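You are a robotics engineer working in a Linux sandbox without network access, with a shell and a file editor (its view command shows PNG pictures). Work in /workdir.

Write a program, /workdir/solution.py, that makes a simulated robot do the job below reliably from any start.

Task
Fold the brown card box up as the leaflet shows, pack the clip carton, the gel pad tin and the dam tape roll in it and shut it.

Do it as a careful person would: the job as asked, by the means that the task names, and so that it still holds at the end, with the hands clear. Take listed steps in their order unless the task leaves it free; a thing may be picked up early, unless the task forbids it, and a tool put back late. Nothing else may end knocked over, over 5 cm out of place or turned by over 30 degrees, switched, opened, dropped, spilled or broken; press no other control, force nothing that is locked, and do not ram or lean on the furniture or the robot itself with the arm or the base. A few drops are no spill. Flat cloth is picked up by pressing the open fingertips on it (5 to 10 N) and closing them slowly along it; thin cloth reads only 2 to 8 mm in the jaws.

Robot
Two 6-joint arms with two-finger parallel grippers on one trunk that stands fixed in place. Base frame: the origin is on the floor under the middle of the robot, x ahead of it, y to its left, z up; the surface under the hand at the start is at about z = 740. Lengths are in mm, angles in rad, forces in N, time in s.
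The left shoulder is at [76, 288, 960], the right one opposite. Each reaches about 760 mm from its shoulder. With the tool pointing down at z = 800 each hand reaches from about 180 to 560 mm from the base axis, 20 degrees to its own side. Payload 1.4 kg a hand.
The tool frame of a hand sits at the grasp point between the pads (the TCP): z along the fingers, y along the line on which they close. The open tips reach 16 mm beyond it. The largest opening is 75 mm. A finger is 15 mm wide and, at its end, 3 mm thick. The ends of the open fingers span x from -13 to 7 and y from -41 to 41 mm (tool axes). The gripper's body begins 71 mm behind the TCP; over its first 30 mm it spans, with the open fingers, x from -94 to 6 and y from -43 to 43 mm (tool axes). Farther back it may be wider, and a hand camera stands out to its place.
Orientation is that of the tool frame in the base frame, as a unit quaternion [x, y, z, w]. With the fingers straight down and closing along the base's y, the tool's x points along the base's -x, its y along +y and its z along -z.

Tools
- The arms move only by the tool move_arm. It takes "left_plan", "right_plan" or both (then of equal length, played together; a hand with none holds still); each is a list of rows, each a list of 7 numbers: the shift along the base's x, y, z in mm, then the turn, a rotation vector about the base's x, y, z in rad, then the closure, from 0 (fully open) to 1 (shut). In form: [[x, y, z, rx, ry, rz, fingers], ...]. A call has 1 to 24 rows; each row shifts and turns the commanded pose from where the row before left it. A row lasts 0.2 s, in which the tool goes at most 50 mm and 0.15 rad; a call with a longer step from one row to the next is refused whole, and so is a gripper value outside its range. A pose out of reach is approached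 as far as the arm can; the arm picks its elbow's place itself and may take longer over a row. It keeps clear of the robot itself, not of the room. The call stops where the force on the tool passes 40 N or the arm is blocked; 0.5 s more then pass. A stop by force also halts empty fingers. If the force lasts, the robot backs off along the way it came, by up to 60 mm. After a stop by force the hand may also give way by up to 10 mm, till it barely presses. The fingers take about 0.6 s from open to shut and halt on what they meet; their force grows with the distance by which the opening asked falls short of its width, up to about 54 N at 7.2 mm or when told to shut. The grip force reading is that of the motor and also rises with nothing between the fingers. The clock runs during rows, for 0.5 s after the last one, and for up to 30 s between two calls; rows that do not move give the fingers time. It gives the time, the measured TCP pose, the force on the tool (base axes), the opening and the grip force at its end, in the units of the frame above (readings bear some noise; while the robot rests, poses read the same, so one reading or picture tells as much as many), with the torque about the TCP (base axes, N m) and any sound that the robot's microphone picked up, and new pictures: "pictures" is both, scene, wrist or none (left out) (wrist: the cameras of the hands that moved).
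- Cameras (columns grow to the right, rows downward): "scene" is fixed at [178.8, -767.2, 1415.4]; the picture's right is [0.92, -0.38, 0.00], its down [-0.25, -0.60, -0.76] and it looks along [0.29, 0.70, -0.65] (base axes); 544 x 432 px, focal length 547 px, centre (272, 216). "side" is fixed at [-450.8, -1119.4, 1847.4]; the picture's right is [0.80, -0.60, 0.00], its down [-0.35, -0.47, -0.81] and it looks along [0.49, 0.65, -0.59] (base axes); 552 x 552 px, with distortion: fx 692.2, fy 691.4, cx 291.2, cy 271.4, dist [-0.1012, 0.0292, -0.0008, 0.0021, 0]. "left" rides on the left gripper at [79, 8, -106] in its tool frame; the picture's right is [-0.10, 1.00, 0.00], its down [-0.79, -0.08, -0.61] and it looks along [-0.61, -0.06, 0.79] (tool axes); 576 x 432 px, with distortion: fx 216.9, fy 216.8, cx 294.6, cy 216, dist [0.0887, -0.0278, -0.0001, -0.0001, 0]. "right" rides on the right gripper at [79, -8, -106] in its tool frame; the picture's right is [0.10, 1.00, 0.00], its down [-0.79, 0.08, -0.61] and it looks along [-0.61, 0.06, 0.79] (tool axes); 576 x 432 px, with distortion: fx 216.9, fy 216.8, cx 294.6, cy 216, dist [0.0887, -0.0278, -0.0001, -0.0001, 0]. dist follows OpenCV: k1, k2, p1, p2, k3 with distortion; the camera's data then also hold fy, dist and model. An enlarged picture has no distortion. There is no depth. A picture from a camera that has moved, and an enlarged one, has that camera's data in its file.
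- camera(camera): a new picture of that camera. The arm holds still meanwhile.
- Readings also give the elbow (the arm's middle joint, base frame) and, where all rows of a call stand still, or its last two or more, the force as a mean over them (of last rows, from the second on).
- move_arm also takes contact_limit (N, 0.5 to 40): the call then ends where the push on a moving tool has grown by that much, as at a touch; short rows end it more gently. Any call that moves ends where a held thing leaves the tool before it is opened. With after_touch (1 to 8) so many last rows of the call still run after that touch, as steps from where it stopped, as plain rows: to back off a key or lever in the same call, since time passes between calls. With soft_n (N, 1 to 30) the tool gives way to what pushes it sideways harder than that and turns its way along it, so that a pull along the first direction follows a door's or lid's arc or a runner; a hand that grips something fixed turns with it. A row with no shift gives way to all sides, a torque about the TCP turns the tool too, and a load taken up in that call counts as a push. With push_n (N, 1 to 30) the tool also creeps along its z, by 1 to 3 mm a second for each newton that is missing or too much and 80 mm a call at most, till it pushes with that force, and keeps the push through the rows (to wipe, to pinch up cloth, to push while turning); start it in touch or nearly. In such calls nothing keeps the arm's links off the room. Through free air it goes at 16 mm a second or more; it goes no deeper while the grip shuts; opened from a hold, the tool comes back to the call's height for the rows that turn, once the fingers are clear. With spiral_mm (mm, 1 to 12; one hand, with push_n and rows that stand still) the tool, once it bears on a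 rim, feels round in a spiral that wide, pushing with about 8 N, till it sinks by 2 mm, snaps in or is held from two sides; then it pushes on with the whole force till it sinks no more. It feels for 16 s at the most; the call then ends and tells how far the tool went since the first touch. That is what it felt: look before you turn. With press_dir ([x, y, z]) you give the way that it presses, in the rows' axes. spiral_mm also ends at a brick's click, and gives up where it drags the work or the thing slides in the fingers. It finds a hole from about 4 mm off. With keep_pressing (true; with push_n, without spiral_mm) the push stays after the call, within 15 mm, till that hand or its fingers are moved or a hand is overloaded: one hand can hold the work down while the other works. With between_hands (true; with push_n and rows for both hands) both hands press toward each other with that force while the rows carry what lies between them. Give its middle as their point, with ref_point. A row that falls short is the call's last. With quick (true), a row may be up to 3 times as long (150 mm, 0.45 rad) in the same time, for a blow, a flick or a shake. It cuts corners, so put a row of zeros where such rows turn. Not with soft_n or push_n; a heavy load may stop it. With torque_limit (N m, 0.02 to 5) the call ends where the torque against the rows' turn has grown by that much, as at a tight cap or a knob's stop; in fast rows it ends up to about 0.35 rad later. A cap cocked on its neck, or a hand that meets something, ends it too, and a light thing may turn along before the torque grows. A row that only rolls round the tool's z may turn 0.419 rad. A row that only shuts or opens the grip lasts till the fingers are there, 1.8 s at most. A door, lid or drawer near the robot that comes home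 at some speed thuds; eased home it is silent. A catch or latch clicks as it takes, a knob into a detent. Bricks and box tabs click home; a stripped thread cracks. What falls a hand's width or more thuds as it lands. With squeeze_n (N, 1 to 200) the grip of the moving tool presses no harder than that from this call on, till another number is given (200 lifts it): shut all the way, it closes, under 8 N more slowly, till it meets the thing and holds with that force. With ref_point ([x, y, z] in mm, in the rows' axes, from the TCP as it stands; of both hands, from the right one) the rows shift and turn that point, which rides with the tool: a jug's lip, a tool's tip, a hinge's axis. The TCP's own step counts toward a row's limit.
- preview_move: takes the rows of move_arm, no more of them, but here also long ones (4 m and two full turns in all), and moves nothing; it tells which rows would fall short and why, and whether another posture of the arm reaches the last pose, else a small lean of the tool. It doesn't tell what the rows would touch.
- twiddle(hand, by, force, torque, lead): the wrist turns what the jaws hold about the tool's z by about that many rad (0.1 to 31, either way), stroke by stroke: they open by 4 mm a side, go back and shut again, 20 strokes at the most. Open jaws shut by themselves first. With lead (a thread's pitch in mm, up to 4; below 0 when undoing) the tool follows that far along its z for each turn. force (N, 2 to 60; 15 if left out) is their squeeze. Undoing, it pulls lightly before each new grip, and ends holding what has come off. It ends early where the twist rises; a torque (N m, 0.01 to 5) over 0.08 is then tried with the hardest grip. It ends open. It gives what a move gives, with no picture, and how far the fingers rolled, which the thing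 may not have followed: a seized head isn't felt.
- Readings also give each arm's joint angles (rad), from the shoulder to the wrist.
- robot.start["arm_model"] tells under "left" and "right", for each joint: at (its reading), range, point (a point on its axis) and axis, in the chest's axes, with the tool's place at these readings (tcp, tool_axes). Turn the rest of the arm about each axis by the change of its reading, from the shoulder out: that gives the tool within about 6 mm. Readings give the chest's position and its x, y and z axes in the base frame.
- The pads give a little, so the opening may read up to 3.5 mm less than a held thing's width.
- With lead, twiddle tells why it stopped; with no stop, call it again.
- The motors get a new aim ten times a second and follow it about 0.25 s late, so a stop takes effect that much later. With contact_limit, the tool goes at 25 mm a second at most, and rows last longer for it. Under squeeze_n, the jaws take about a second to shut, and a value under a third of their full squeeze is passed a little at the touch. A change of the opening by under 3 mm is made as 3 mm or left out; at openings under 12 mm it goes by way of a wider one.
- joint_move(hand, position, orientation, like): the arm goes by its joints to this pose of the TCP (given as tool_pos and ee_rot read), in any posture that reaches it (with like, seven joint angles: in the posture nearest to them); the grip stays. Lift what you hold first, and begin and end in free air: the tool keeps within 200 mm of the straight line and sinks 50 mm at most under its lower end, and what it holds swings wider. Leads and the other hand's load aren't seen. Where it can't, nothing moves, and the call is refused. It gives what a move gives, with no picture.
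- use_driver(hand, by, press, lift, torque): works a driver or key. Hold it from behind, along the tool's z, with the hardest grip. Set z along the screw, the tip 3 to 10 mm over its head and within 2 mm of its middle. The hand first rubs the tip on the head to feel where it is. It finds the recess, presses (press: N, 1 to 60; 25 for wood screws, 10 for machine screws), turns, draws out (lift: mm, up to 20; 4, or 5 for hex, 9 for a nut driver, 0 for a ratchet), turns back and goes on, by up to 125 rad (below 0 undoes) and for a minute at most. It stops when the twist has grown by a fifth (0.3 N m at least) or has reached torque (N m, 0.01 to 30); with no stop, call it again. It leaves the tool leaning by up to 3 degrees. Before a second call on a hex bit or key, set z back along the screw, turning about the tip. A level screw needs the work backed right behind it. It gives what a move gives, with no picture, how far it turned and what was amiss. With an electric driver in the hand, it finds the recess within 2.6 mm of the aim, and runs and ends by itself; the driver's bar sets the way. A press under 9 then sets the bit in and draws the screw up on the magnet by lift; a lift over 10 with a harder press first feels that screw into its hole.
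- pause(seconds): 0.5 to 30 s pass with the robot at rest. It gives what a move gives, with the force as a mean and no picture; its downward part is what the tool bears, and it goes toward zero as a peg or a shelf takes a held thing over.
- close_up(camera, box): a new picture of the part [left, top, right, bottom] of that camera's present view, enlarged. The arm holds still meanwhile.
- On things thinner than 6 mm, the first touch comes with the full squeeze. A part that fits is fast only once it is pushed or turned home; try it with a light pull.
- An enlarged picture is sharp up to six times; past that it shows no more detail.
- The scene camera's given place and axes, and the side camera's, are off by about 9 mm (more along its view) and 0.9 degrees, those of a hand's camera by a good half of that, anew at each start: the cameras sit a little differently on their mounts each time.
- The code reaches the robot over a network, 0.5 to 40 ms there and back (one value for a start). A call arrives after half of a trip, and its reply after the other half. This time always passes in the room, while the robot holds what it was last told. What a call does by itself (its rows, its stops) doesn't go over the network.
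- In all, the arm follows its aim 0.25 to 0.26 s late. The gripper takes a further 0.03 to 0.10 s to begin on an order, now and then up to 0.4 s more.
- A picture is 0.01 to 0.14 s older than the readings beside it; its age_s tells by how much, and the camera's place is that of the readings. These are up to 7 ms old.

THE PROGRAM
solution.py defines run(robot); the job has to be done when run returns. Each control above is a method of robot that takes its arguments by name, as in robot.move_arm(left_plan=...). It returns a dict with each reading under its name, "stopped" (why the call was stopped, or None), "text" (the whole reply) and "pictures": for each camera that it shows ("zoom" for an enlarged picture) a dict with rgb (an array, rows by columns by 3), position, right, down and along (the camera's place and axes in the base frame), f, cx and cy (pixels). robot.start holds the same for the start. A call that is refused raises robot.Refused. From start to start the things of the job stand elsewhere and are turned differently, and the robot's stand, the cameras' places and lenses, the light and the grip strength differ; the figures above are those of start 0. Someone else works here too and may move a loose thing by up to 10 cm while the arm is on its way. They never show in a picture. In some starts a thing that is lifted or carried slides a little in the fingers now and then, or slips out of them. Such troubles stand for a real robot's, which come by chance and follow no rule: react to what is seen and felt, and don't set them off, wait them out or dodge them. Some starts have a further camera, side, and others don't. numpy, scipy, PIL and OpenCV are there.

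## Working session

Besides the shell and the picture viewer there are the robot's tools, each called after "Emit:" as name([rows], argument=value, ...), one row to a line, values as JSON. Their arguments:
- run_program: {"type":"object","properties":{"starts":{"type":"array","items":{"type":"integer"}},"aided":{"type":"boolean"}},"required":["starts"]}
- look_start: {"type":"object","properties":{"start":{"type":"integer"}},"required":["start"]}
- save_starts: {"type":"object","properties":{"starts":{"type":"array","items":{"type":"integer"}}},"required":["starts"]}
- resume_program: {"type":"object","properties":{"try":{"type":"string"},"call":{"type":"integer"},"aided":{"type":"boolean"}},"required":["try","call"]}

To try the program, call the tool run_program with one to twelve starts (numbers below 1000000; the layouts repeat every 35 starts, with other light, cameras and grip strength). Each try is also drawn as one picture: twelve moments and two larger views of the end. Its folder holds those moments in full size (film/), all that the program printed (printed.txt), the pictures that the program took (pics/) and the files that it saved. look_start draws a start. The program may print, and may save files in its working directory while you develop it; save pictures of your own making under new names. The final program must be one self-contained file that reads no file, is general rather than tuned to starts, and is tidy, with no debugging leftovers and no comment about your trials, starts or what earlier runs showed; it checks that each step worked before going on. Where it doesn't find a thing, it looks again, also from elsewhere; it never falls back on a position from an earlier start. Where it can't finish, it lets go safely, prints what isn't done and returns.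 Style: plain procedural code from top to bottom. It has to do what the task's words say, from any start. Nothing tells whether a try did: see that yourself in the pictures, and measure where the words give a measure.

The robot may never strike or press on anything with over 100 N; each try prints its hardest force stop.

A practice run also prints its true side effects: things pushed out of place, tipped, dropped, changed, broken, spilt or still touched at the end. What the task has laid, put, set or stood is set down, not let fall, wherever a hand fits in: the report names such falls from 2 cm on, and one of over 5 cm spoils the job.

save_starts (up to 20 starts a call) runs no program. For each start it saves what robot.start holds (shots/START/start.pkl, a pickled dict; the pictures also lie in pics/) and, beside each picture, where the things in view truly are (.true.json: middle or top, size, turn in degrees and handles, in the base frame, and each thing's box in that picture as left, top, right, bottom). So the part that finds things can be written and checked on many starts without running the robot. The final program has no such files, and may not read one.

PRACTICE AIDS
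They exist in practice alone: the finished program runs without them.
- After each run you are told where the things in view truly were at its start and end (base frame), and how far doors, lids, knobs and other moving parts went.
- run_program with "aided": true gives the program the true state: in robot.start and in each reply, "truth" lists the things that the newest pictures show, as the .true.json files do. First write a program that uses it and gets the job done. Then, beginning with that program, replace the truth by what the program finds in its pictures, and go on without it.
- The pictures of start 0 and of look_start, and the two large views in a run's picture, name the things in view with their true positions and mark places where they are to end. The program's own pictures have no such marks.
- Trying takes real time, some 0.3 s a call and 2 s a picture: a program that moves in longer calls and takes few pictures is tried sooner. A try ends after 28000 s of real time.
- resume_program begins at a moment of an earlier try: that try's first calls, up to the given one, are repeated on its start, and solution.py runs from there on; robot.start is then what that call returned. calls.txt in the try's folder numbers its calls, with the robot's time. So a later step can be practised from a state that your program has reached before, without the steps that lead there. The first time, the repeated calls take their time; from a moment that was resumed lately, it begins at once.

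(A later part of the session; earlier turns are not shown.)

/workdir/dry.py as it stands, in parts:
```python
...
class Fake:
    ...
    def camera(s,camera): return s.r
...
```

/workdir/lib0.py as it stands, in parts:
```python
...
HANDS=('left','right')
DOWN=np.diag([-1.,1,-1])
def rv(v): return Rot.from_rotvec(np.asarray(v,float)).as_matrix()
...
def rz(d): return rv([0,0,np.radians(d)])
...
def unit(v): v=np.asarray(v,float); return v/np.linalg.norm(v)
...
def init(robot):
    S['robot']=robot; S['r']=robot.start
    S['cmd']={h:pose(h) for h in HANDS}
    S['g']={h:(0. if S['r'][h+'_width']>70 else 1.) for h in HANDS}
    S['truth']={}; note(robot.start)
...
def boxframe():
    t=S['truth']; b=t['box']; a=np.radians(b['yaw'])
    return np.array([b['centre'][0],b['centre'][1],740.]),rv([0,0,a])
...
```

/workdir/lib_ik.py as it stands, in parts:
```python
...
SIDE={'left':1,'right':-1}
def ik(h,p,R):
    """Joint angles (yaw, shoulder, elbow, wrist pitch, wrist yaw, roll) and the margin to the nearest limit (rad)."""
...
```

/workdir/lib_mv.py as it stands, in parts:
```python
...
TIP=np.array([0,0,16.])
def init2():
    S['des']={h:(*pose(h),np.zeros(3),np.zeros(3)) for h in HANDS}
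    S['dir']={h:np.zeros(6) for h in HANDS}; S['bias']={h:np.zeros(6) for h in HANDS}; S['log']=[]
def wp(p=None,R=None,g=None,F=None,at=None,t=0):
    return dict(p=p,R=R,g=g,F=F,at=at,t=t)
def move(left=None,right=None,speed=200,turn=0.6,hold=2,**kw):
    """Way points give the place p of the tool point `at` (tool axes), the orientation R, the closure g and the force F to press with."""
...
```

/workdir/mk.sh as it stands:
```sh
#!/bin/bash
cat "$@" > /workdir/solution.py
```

View /workdir/pics/lay0.png

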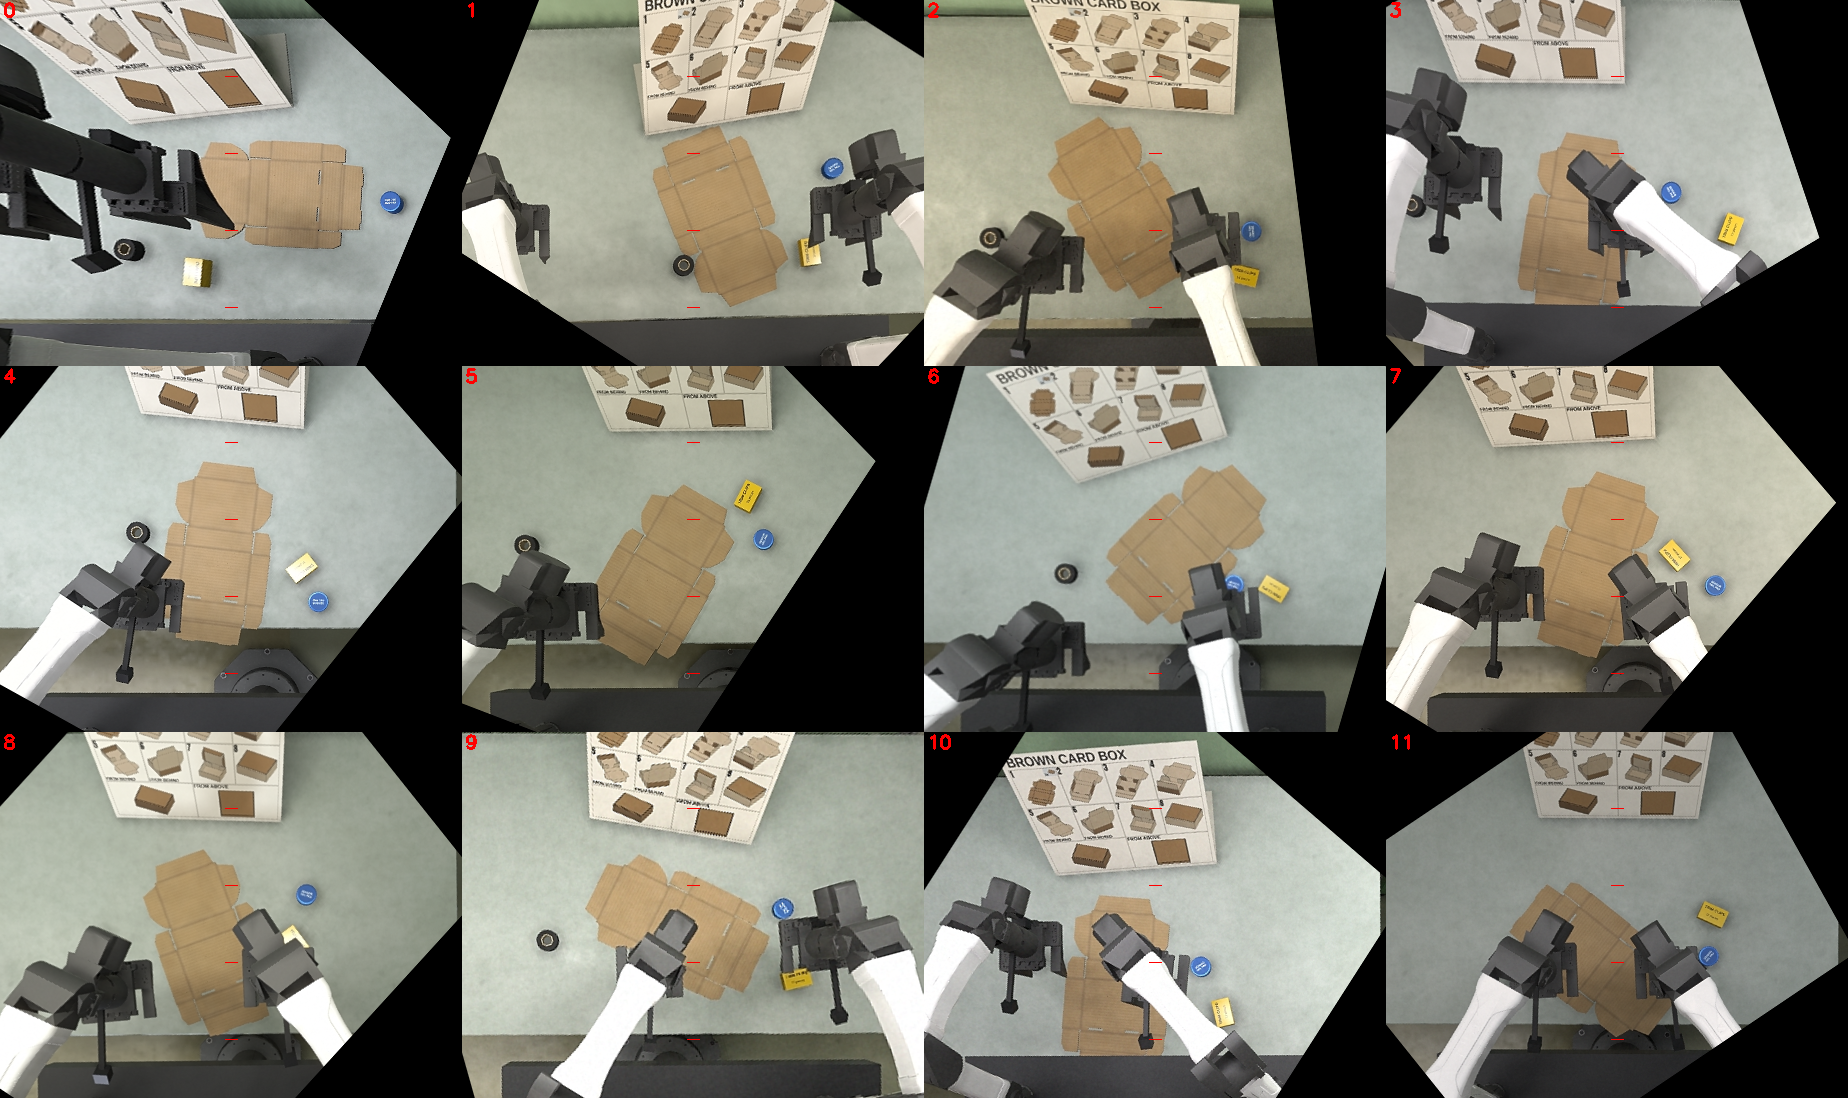

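View /workdir/pics/lay1.png

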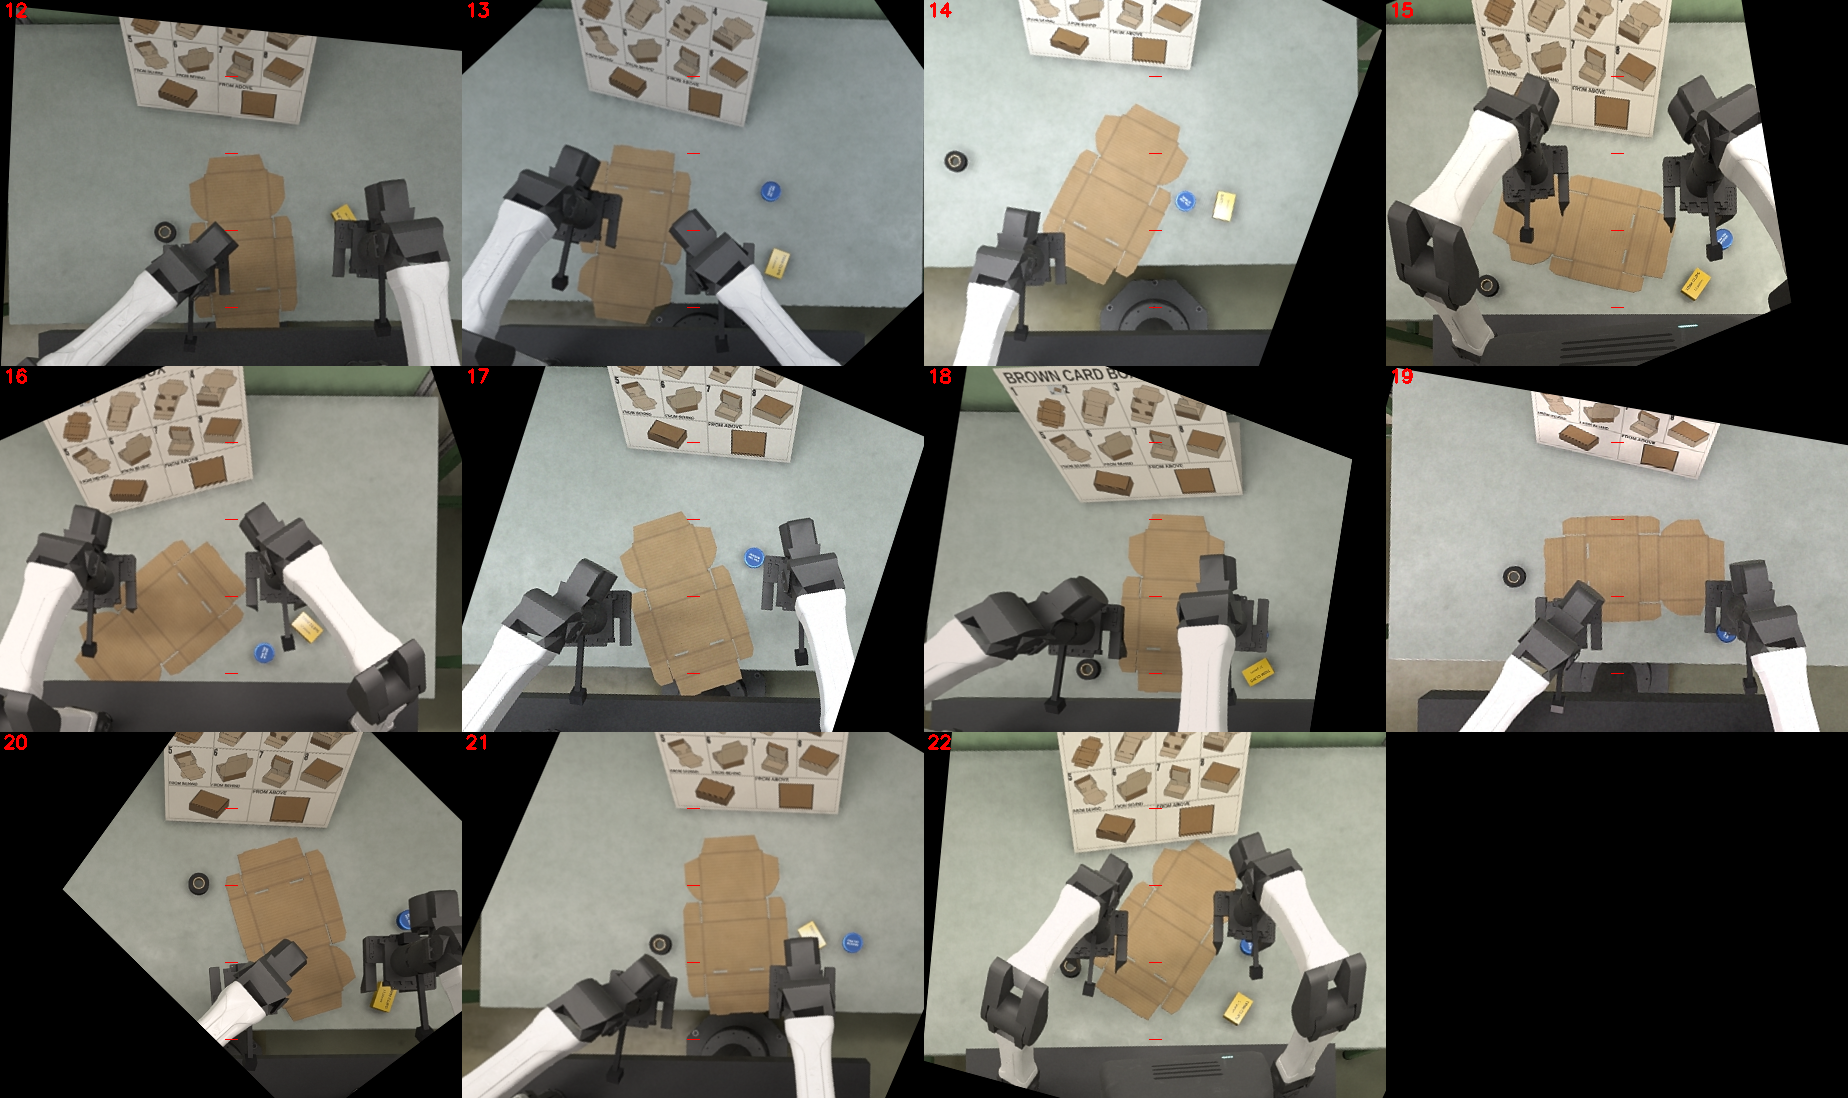

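```bash
cd /workdir; cat > e4.py <<'EOF'
def run(robot):
    init(robot); init2()
    o,B=boxframe(); out=[]
    rng=np.random.default_rng(1)
    def home(h): return wp([300,330*SIDE[h],930],DOWN,0,at=TIP)
    move(left=home('left'),right=home('right'))
    r=robot.camera(camera='scene'); out.append(('scene',r))
    for h in HANDS:
        s=SIDE[h]; n=0
        while n<12:
            R=rv([-s*rng.uniform(-.2,.9),rng.uniform(-.6,.15),0])@rz(rng.uniform(-70,70)+s*0)@DOWN
            p=np.array([rng.uniform(330,480),rng.uniform(-60,160)*s,rng.uniform(800,880)])
            q,m=ik(h,p-R@TIP,R)
            if m<0.15: continue
            c=p+R@[79,0,-122]; a=R@[-.61,0,.79]; d=o-c
            if a@unit(d)<0.85 or c[0]<200 or c[2]<830 or (p-R[:,2]*260)[0]<180: continue
            try: r=move(**{h:wp(p,R,0,at=TIP)},hold=3,pictures='wrist')
            except RuntimeError: continue
            out.append((h,r)); n+=1
        move(**{h:home(h)})
    pickle.dump((robot.start,out),open('d.pkl','wb'))
EOF
./mk.sh lib0.py lib_ik.py lib_mv.py e4.py; for s in 7 15 21; do python dry.py $s | tail -2; done; rm -f d.pkl
```

```text
dry ok calls 27 clock 79.1
dry ok calls 27 clock 74.9
dry ok calls 27 clock 75.1
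```

Emit:
run_program(starts=[7,15,21], aided=true)

```text
start 7: the program ran to its end; ended at 81 s after 28 calls; force stops 0; side effects: none; picture: runs/019_start7/film.png
truly, at the start (base frame, mm): brown card box middle [429.0, 87.0, 741.0], turned -108.0 degrees; clip carton middle [501.0, -139.0, 750.0], turned 42.0 degrees; brown card box inside top [431.0, 86.0, 743.0], turned -108.0 degrees; gel pad tin middle [424.0, -242.0, 749.0], turned -121.0 degrees; dam tape roll middle [474.0, 362.0, 749.0], turned 108.0 degrees; brown card box left front ear middle [373.0, 222.0, 741.0], turned to -0.0 degrees (shut 90.0, open 0.0); brown card box front wall middle [340.0, 116.0, 741.0], turned to -0.0 degrees (shut 90.0, open 0.0); brown card box wall top middle [314.0, 125.0, 741.0], turned to -0.0 degrees (shut 90.0, open 0.0); brown card box inner wall middle [287.0, 133.0, 741.0], turned to -0.0 degrees (shut 90.0, open 0.0); brown card box right front ear middle [304.0, 11.0, 741.0], turned to -0.0 degrees (shut 90.0, open 0.0); brown card box right side middle [395.0, -19.0, 741.0], turned to 0.0 degrees (shut 90.0, open 0.0); brown card box left side middle [464.0, 192.0, 741.0], turned to 0.0 degrees (shut 90.0, open 0.0); brown card box right back ear middle [483.0, -48.0, 741.0], turned to 0.0 degrees (shut 90.0, open 0.0); brown card box left back ear middle [552.0, 163.0, 741.0], turned to 0.0 degrees (shut 90.0, open 0.0); brown card box back wall middle [518.0, 58.0, 741.0], turned to -0.0 degrees (shut 90.0, open 0.0); brown card box right lid wing middle [574.0, -66.0, 741.0], turned to 0.0 degrees (shut 90.0, open 0.0)
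truly, at the end (base frame, mm): brown card box middle [429.0, 87.0, 741.0], turned -108.0 degrees; clip carton middle [501.0, -139.0, 750.0], turned 42.0 degrees; brown card box inside top [431.0, 86.0, 743.0], turned -108.0 degrees; gel pad tin middle [424.0, -242.0, 749.0], turned -121.0 degrees; dam tape roll middle [474.0, 362.0, 749.0], turned 108.0 degrees; brown card box left front ear middle [373.0, 222.0, 741.0], turned to -0.0 degrees (shut 90.0, open 0.0); brown card box inner wall middle [287.0, 133.0, 741.0], turned to -0.0 degrees (shut 90.0, open 0.0); brown card box wall top middle [314.0, 125.0, 741.0], turned to -0.0 degrees (shut 90.0, open 0.0); brown card box left side middle [464.0, 192.0, 741.0], turned to 0.0 degrees (shut 90.0, open 0.0); brown card box front wall middle [340.0, 116.0, 741.0], turned to -0.0 degrees (shut 90.0, open 0.0); brown card box left back ear middle [552.0, 163.0, 741.0], turned to 0.0 degrees (shut 90.0, open 0.0); brown card box right front ear middle [304.0, 11.0, 741.0], turned to -0.0 degrees (shut 90.0, open 0.0); brown card box right side middle [395.0, -19.0, 741.0], turned to 0.0 degrees (shut 90.0, open 0.0); brown card box right back ear middle [483.0, -48.0, 741.0], turned to 0.0 degrees (shut 90.0, open 0.0); brown card box back wall middle [518.0, 58.0, 741.0], turned to -0.0 degrees (shut 90.0, open 0.0); brown card box right lid wing middle [574.0, -66.0, 741.0], turned to 0.0 degrees (shut 90.0, open 0.0)
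truly, parts that move: brown card box left front ear turns from 90 (shut) to 0 (open) degrees: -0 at the start, -0 to -0 on the way, -0 at the end; brown card box front wall turns from 90 (shut) to 0 (open) degrees: -0 at the start, -0 to -0 on the way, -0 at the end; brown card box wall top turns from 90 (shut) to 0 (open) degrees: -0 at the start, -0 to -0 on the way, -0 at the end; brown card box inner wall turns from 90 (shut) to 0 (open) degrees: -0 at the start, -0 to -0 on the way, -0 at the end; brown card box right front ear turns from 90 (shut) to 0 (open) degrees: -0 at the start, -0 to -0 on the way, -0 at the end; brown card box right side turns from 90 (shut) to 0 (open) degrees: 0 at the start, 0 to 0 on the way, 0 at the end; brown card box left side turns from 90 (shut) to 0 (open) degrees: 0 at the start, 0 to 0 on the way, 0 at the end; brown card box right back ear turns from 90 (shut) to 0 (open) degrees: 0 at the start, 0 to 0 on the way, 0 at the end

start 15: the program ran to its end; ended at 76 s after 28 calls; force stops 0; side effects: none; picture: runs/019_start15/film.png
truly, at the start (base frame, mm): brown card box middle [396.0, 35.0, 741.0], turned -13.0 degrees; clip carton middle [259.0, -199.0, 750.0], turned -35.0 degrees; brown card box inside top [396.0, 37.0, 743.0], turned -13.0 degrees; gel pad tin middle [375.0, -267.0, 749.0], turned 139.0 degrees; dam tape roll middle [257.0, 340.0, 749.0], turned -87.0 degrees; brown card box left back ear middle [309.0, 151.0, 741.0], turned to 0.0 degrees (shut 90.0, open 0.0); brown card box back wall middle [417.0, 127.0, 741.0], turned to -0.0 degrees (shut 90.0, open 0.0); brown card box left lid wing middle [340.0, 239.0, 741.0], turned to 0.0 degrees (shut 90.0, open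 0.0); brown card box lid middle [437.0, 213.0, 741.0], turned to -0.0 degrees (shut 90.0, open 0.0); brown card box left side middle [287.0, 61.0, 741.0], turned to -0.0 degrees (shut 90.0, open 0.0); brown card box lid flap middle [456.0, 295.0, 741.0], turned to 0.0 degrees (shut 90.0, open 0.0); brown card box right back ear middle [525.0, 101.0, 741.0], turned to 0.0 degrees (shut 90.0, open 0.0); brown card box right lid wing middle [536.0, 193.0, 741.0], turned to 0.0 degrees (shut 90.0, open 0.0); brown card box inner wall middle [362.0, -110.0, 741.0], turned to 0.0 degrees (shut 90.0, open 0.0); brown card box wall top middle [368.0, -83.0, 741.0], turned to -0.0 degrees (shut 90.0, open 0.0); brown card box right side middle [504.0, 10.0, 741.0], turned to -0.0 degrees (shut 90.0, open 0.0)
truly, at the end (base frame, mm): brown card box middle [396.0, 35.0, 741.0], turned -13.0 degrees; clip carton middle [259.0, -199.0, 750.0], turned -35.0 degrees; brown card box inside top [396.0, 37.0, 743.0], turned -13.0 degrees; gel pad tin middle [375.0, -267.0, 749.0], turned 139.0 degrees; dam tape roll middle [257.0, 340.0, 749.0], turned -87.0 degrees; brown card box left lid wing middle [340.0, 239.0, 741.0], turned to 0.0 degrees (shut 90.0, open 0.0); brown card box lid flap middle [456.0, 295.0, 741.0], turned to 0.0 degrees (shut 90.0, open 0.0); brown card box left back ear middle [309.0, 151.0, 741.0], turned to 0.0 degrees (shut 90.0, open 0.0); brown card box lid middle [437.0, 213.0, 741.0], turned to -0.0 degrees (shut 90.0, open 0.0); brown card box inner wall middle [362.0, -110.0, 741.0], turned to 0.0 degrees (shut 90.0, open 0.0); brown card box back wall middle [417.0, 127.0, 741.0], turned to -0.0 degrees (shut 90.0, open 0.0); brown card box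 wall top middle [368.0, -83.0, 741.0], turned to -0.0 degrees (shut 90.0, open 0.0); brown card box left side middle [287.0, 61.0, 741.0], turned to -0.0 degrees (shut 90.0, open 0.0); brown card box right lid wing middle [536.0, 193.0, 741.0], turned to 0.0 degrees (shut 90.0, open 0.0); brown card box front wall middle [374.0, -56.0, 741.0], turned to -0.0 degrees (shut 90.0, open 0.0); brown card box left front ear middle [266.0, -32.0, 741.0], turned to -0.0 degrees (shut 90.0, open 0.0)
truly, parts that move: brown card box left back ear turns from 90 (shut) to 0 (open) degrees: 0 at the start, 0 to 0 on the way, 0 at the end; brown card box back wall turns from 90 (shut) to 0 (open) degrees: -0 at the start, -0 to -0 on the way, -0 at the end; brown card box left lid wing turns from 90 (shut) to 0 (open) degrees: 0 at the start, 0 to 0 on the way, 0 at the end; brown card box lid turns from 90 (shut) to 0 (open) degrees: -0 at the start, -0 to -0 on the way, -0 at the end; brown card box left side turns from 90 (shut) to 0 (open) degrees: -0 at the start, -0 to -0 on the way, -0 at the end; brown card box lid flap turns from 90 (shut) to 0 (open) degrees: 0 at the start, 0 to 0 on the way, 0 at the end; brown card box right back ear turns from 90 (shut) to 0 (open) degrees: 0 at the start, 0 to 0 on the way, 0 at the end; brown card box right lid wing turns from 90 (shut) to 0 (open) degrees: 0 at the start, 0 to 0 on the way, 0 at the end

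start 21: the program ran to its end; ended at 77 s after 28 calls; force stops 0; side effects: none; picture: runs/019_start21/film.png
truly, at the start (base frame, mm): brown card box middle [439.0, -103.0, 741.0], turned -85.0 degrees; clip carton middle [464.0, -298.0, 750.0], turned -149.0 degrees; brown card box inside top [440.0, -103.0, 743.0], turned -85.0 degrees; gel pad tin middle [451.0, -403.0, 749.0], turned 82.0 degrees; dam tape roll middle [440.0, 94.0, 749.0], turned 75.0 degrees; brown card box left front ear middle [335.0, 0.0, 741.0], turned to -0.0 degrees (shut 90.0, open 0.0); brown card box right front ear middle [353.0, -221.0, 741.0], turned to -0.0 degrees (shut 90.0, open 0.0); brown card box inner wall middle [290.0, -115.0, 741.0], turned to -0.0 degrees (shut 90.0, open 0.0); brown card box wall top middle [317.0, -113.0, 741.0], turned to -0.0 degrees (shut 90.0, open 0.0); brown card box left side middle [430.0, 8.0, 741.0], turned to 0.0 degrees (shut 90.0, open 0.0); brown card box front wall middle [345.0, -110.0, 741.0], turned to -0.0 degrees (shut 90.0, open 0.0); brown card box right side middle [448.0, -214.0, 741.0], turned to 0.0 degrees (shut 90.0, open 0.0); brown card box left back ear middle [522.0, 15.0, 741.0], turned to 0.0 degrees (shut 90.0, open 0.0); brown card box right back ear middle [540.0, -206.0, 741.0], turned to 0.0 degrees (shut 90.0, open 0.0); brown card box back wall middle [532.0, -95.0, 741.0], turned to -0.0 degrees (shut 90.0, open 0.0); brown card box left lid wing middle [615.0, 12.0, 741.0], turned to 0.0 degrees (shut 90.0, open 0.0)
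truly, at the end (base frame, mm): brown card box middle [439.0, -103.0, 741.0], turned -85.0 degrees; clip carton middle [464.0, -298.0, 750.0], turned -149.0 degrees; brown card box inside top [440.0, -103.0, 743.0], turned -85.0 degrees; gel pad tin middle [451.0, -403.0, 749.0], turned 82.0 degrees; dam tape roll middle [440.0, 94.0, 749.0], turned 75.0 degrees; brown card box right front ear middle [353.0, -221.0, 741.0], turned to -0.0 degrees (shut 90.0, open 0.0); brown card box right side middle [448.0, -214.0, 741.0], turned to 0.0 degrees (shut 90.0, open 0.0); brown card box inner wall middle [290.0, -115.0, 741.0], turned to -0.0 degrees (shut 90.0, open 0.0); brown card box wall top middle [317.0, -113.0, 741.0], turned to -0.0 degrees (shut 90.0, open 0.0); brown card box front wall middle [345.0, -110.0, 741.0], turned to -0.0 degrees (shut 90.0, open 0.0); brown card box right back ear middle [540.0, -206.0, 741.0], turned to 0.0 degrees (shut 90.0, open 0.0); brown card box left front ear middle [335.0, 0.0, 741.0], turned to -0.0 degrees (shut 90.0, open 0.0); brown card box back wall middle [532.0, -95.0, 741.0], turned to -0.0 degrees (shut 90.0, open 0.0); brown card box left side middle [430.0, 8.0, 741.0], turned to 0.0 degrees (shut 90.0, open 0.0); brown card box right lid wing middle [631.0, -188.0, 741.0], turned to 0.0 degrees (shut 90.0, open 0.0); brown card box left back ear middle [522.0, 15.0, 741.0], turned to 0.0 degrees (shut 90.0, open 0.0)
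truly, parts that move: brown card box left front ear turns from 90 (shut) to 0 (open) degrees: -0 at the start, -0 to -0 on the way, -0 at the end; brown card box right front ear turns from 90 (shut) to 0 (open) degrees: -0 at the start, -0 to -0 on the way, -0 at the end; brown card box inner wall turns from 90 (shut) to 0 (open) degrees: -0 at the start, -0 to -0 on the way, -0 at the end; brown card box wall top turns from 90 (shut) to 0 (open) degrees: -0 at the start, -0 to -0 on the way, -0 at the end; brown card box left side turns from 90 (shut) to 0 (open) degrees: 0 at the start, 0 to 0 on the way, 0 at the end; brown card box front wall turns from 90 (shut) to 0 (open) degrees: -0 at the start, -0 to -0 on the way, -0 at the end; brown card box right side turns from 90 (shut) to 0 (open) degrees: 0 at the start, 0 to 0 on the way, 0 at the end; brown card box left back ear turns from 90 (shut) to 0 (open) degrees: 0 at the start, 0 to 0 on the way, 0 at the end
```

```bash
cd /workdir; python - <<'EOF'
import pickle,cv2,numpy as np
ims=[]
for s in (7,15,21):
    st,out=pickle.load(open(f'runs/019_start{s}/d.pkl','rb'))
    for i in (2,15):
        h,r=out[i]; c=r['pictures'][h]; ims.append(c['rgb'])
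print({k:v for k,v in c.items() if k!='rgb'})
cv2.imwrite('pics/s.png',np.vstack([np.hstack(ims[0::2]),np.hstack(ims[1::2])])[:,:,::-1])
EOF
```

```text
{'position': array([352.5,  15.4, 974.7]), 'right': array([0.5053, 0.8498, 0.1501]), 'down': array([ 0.4644, -0.4144,  0.7827]), 'along': array([ 0.7273, -0.3258, -0.604 ]), 'f': 216.9, 'cx': 294.6, 'cy': 216.0, 'fy': 216.8, 'dist': array([ 0.0887, -0.0278, -0.0001, -0.0001,  0.    ]), 'model': 'radial', 'age_s': 0.052}
```

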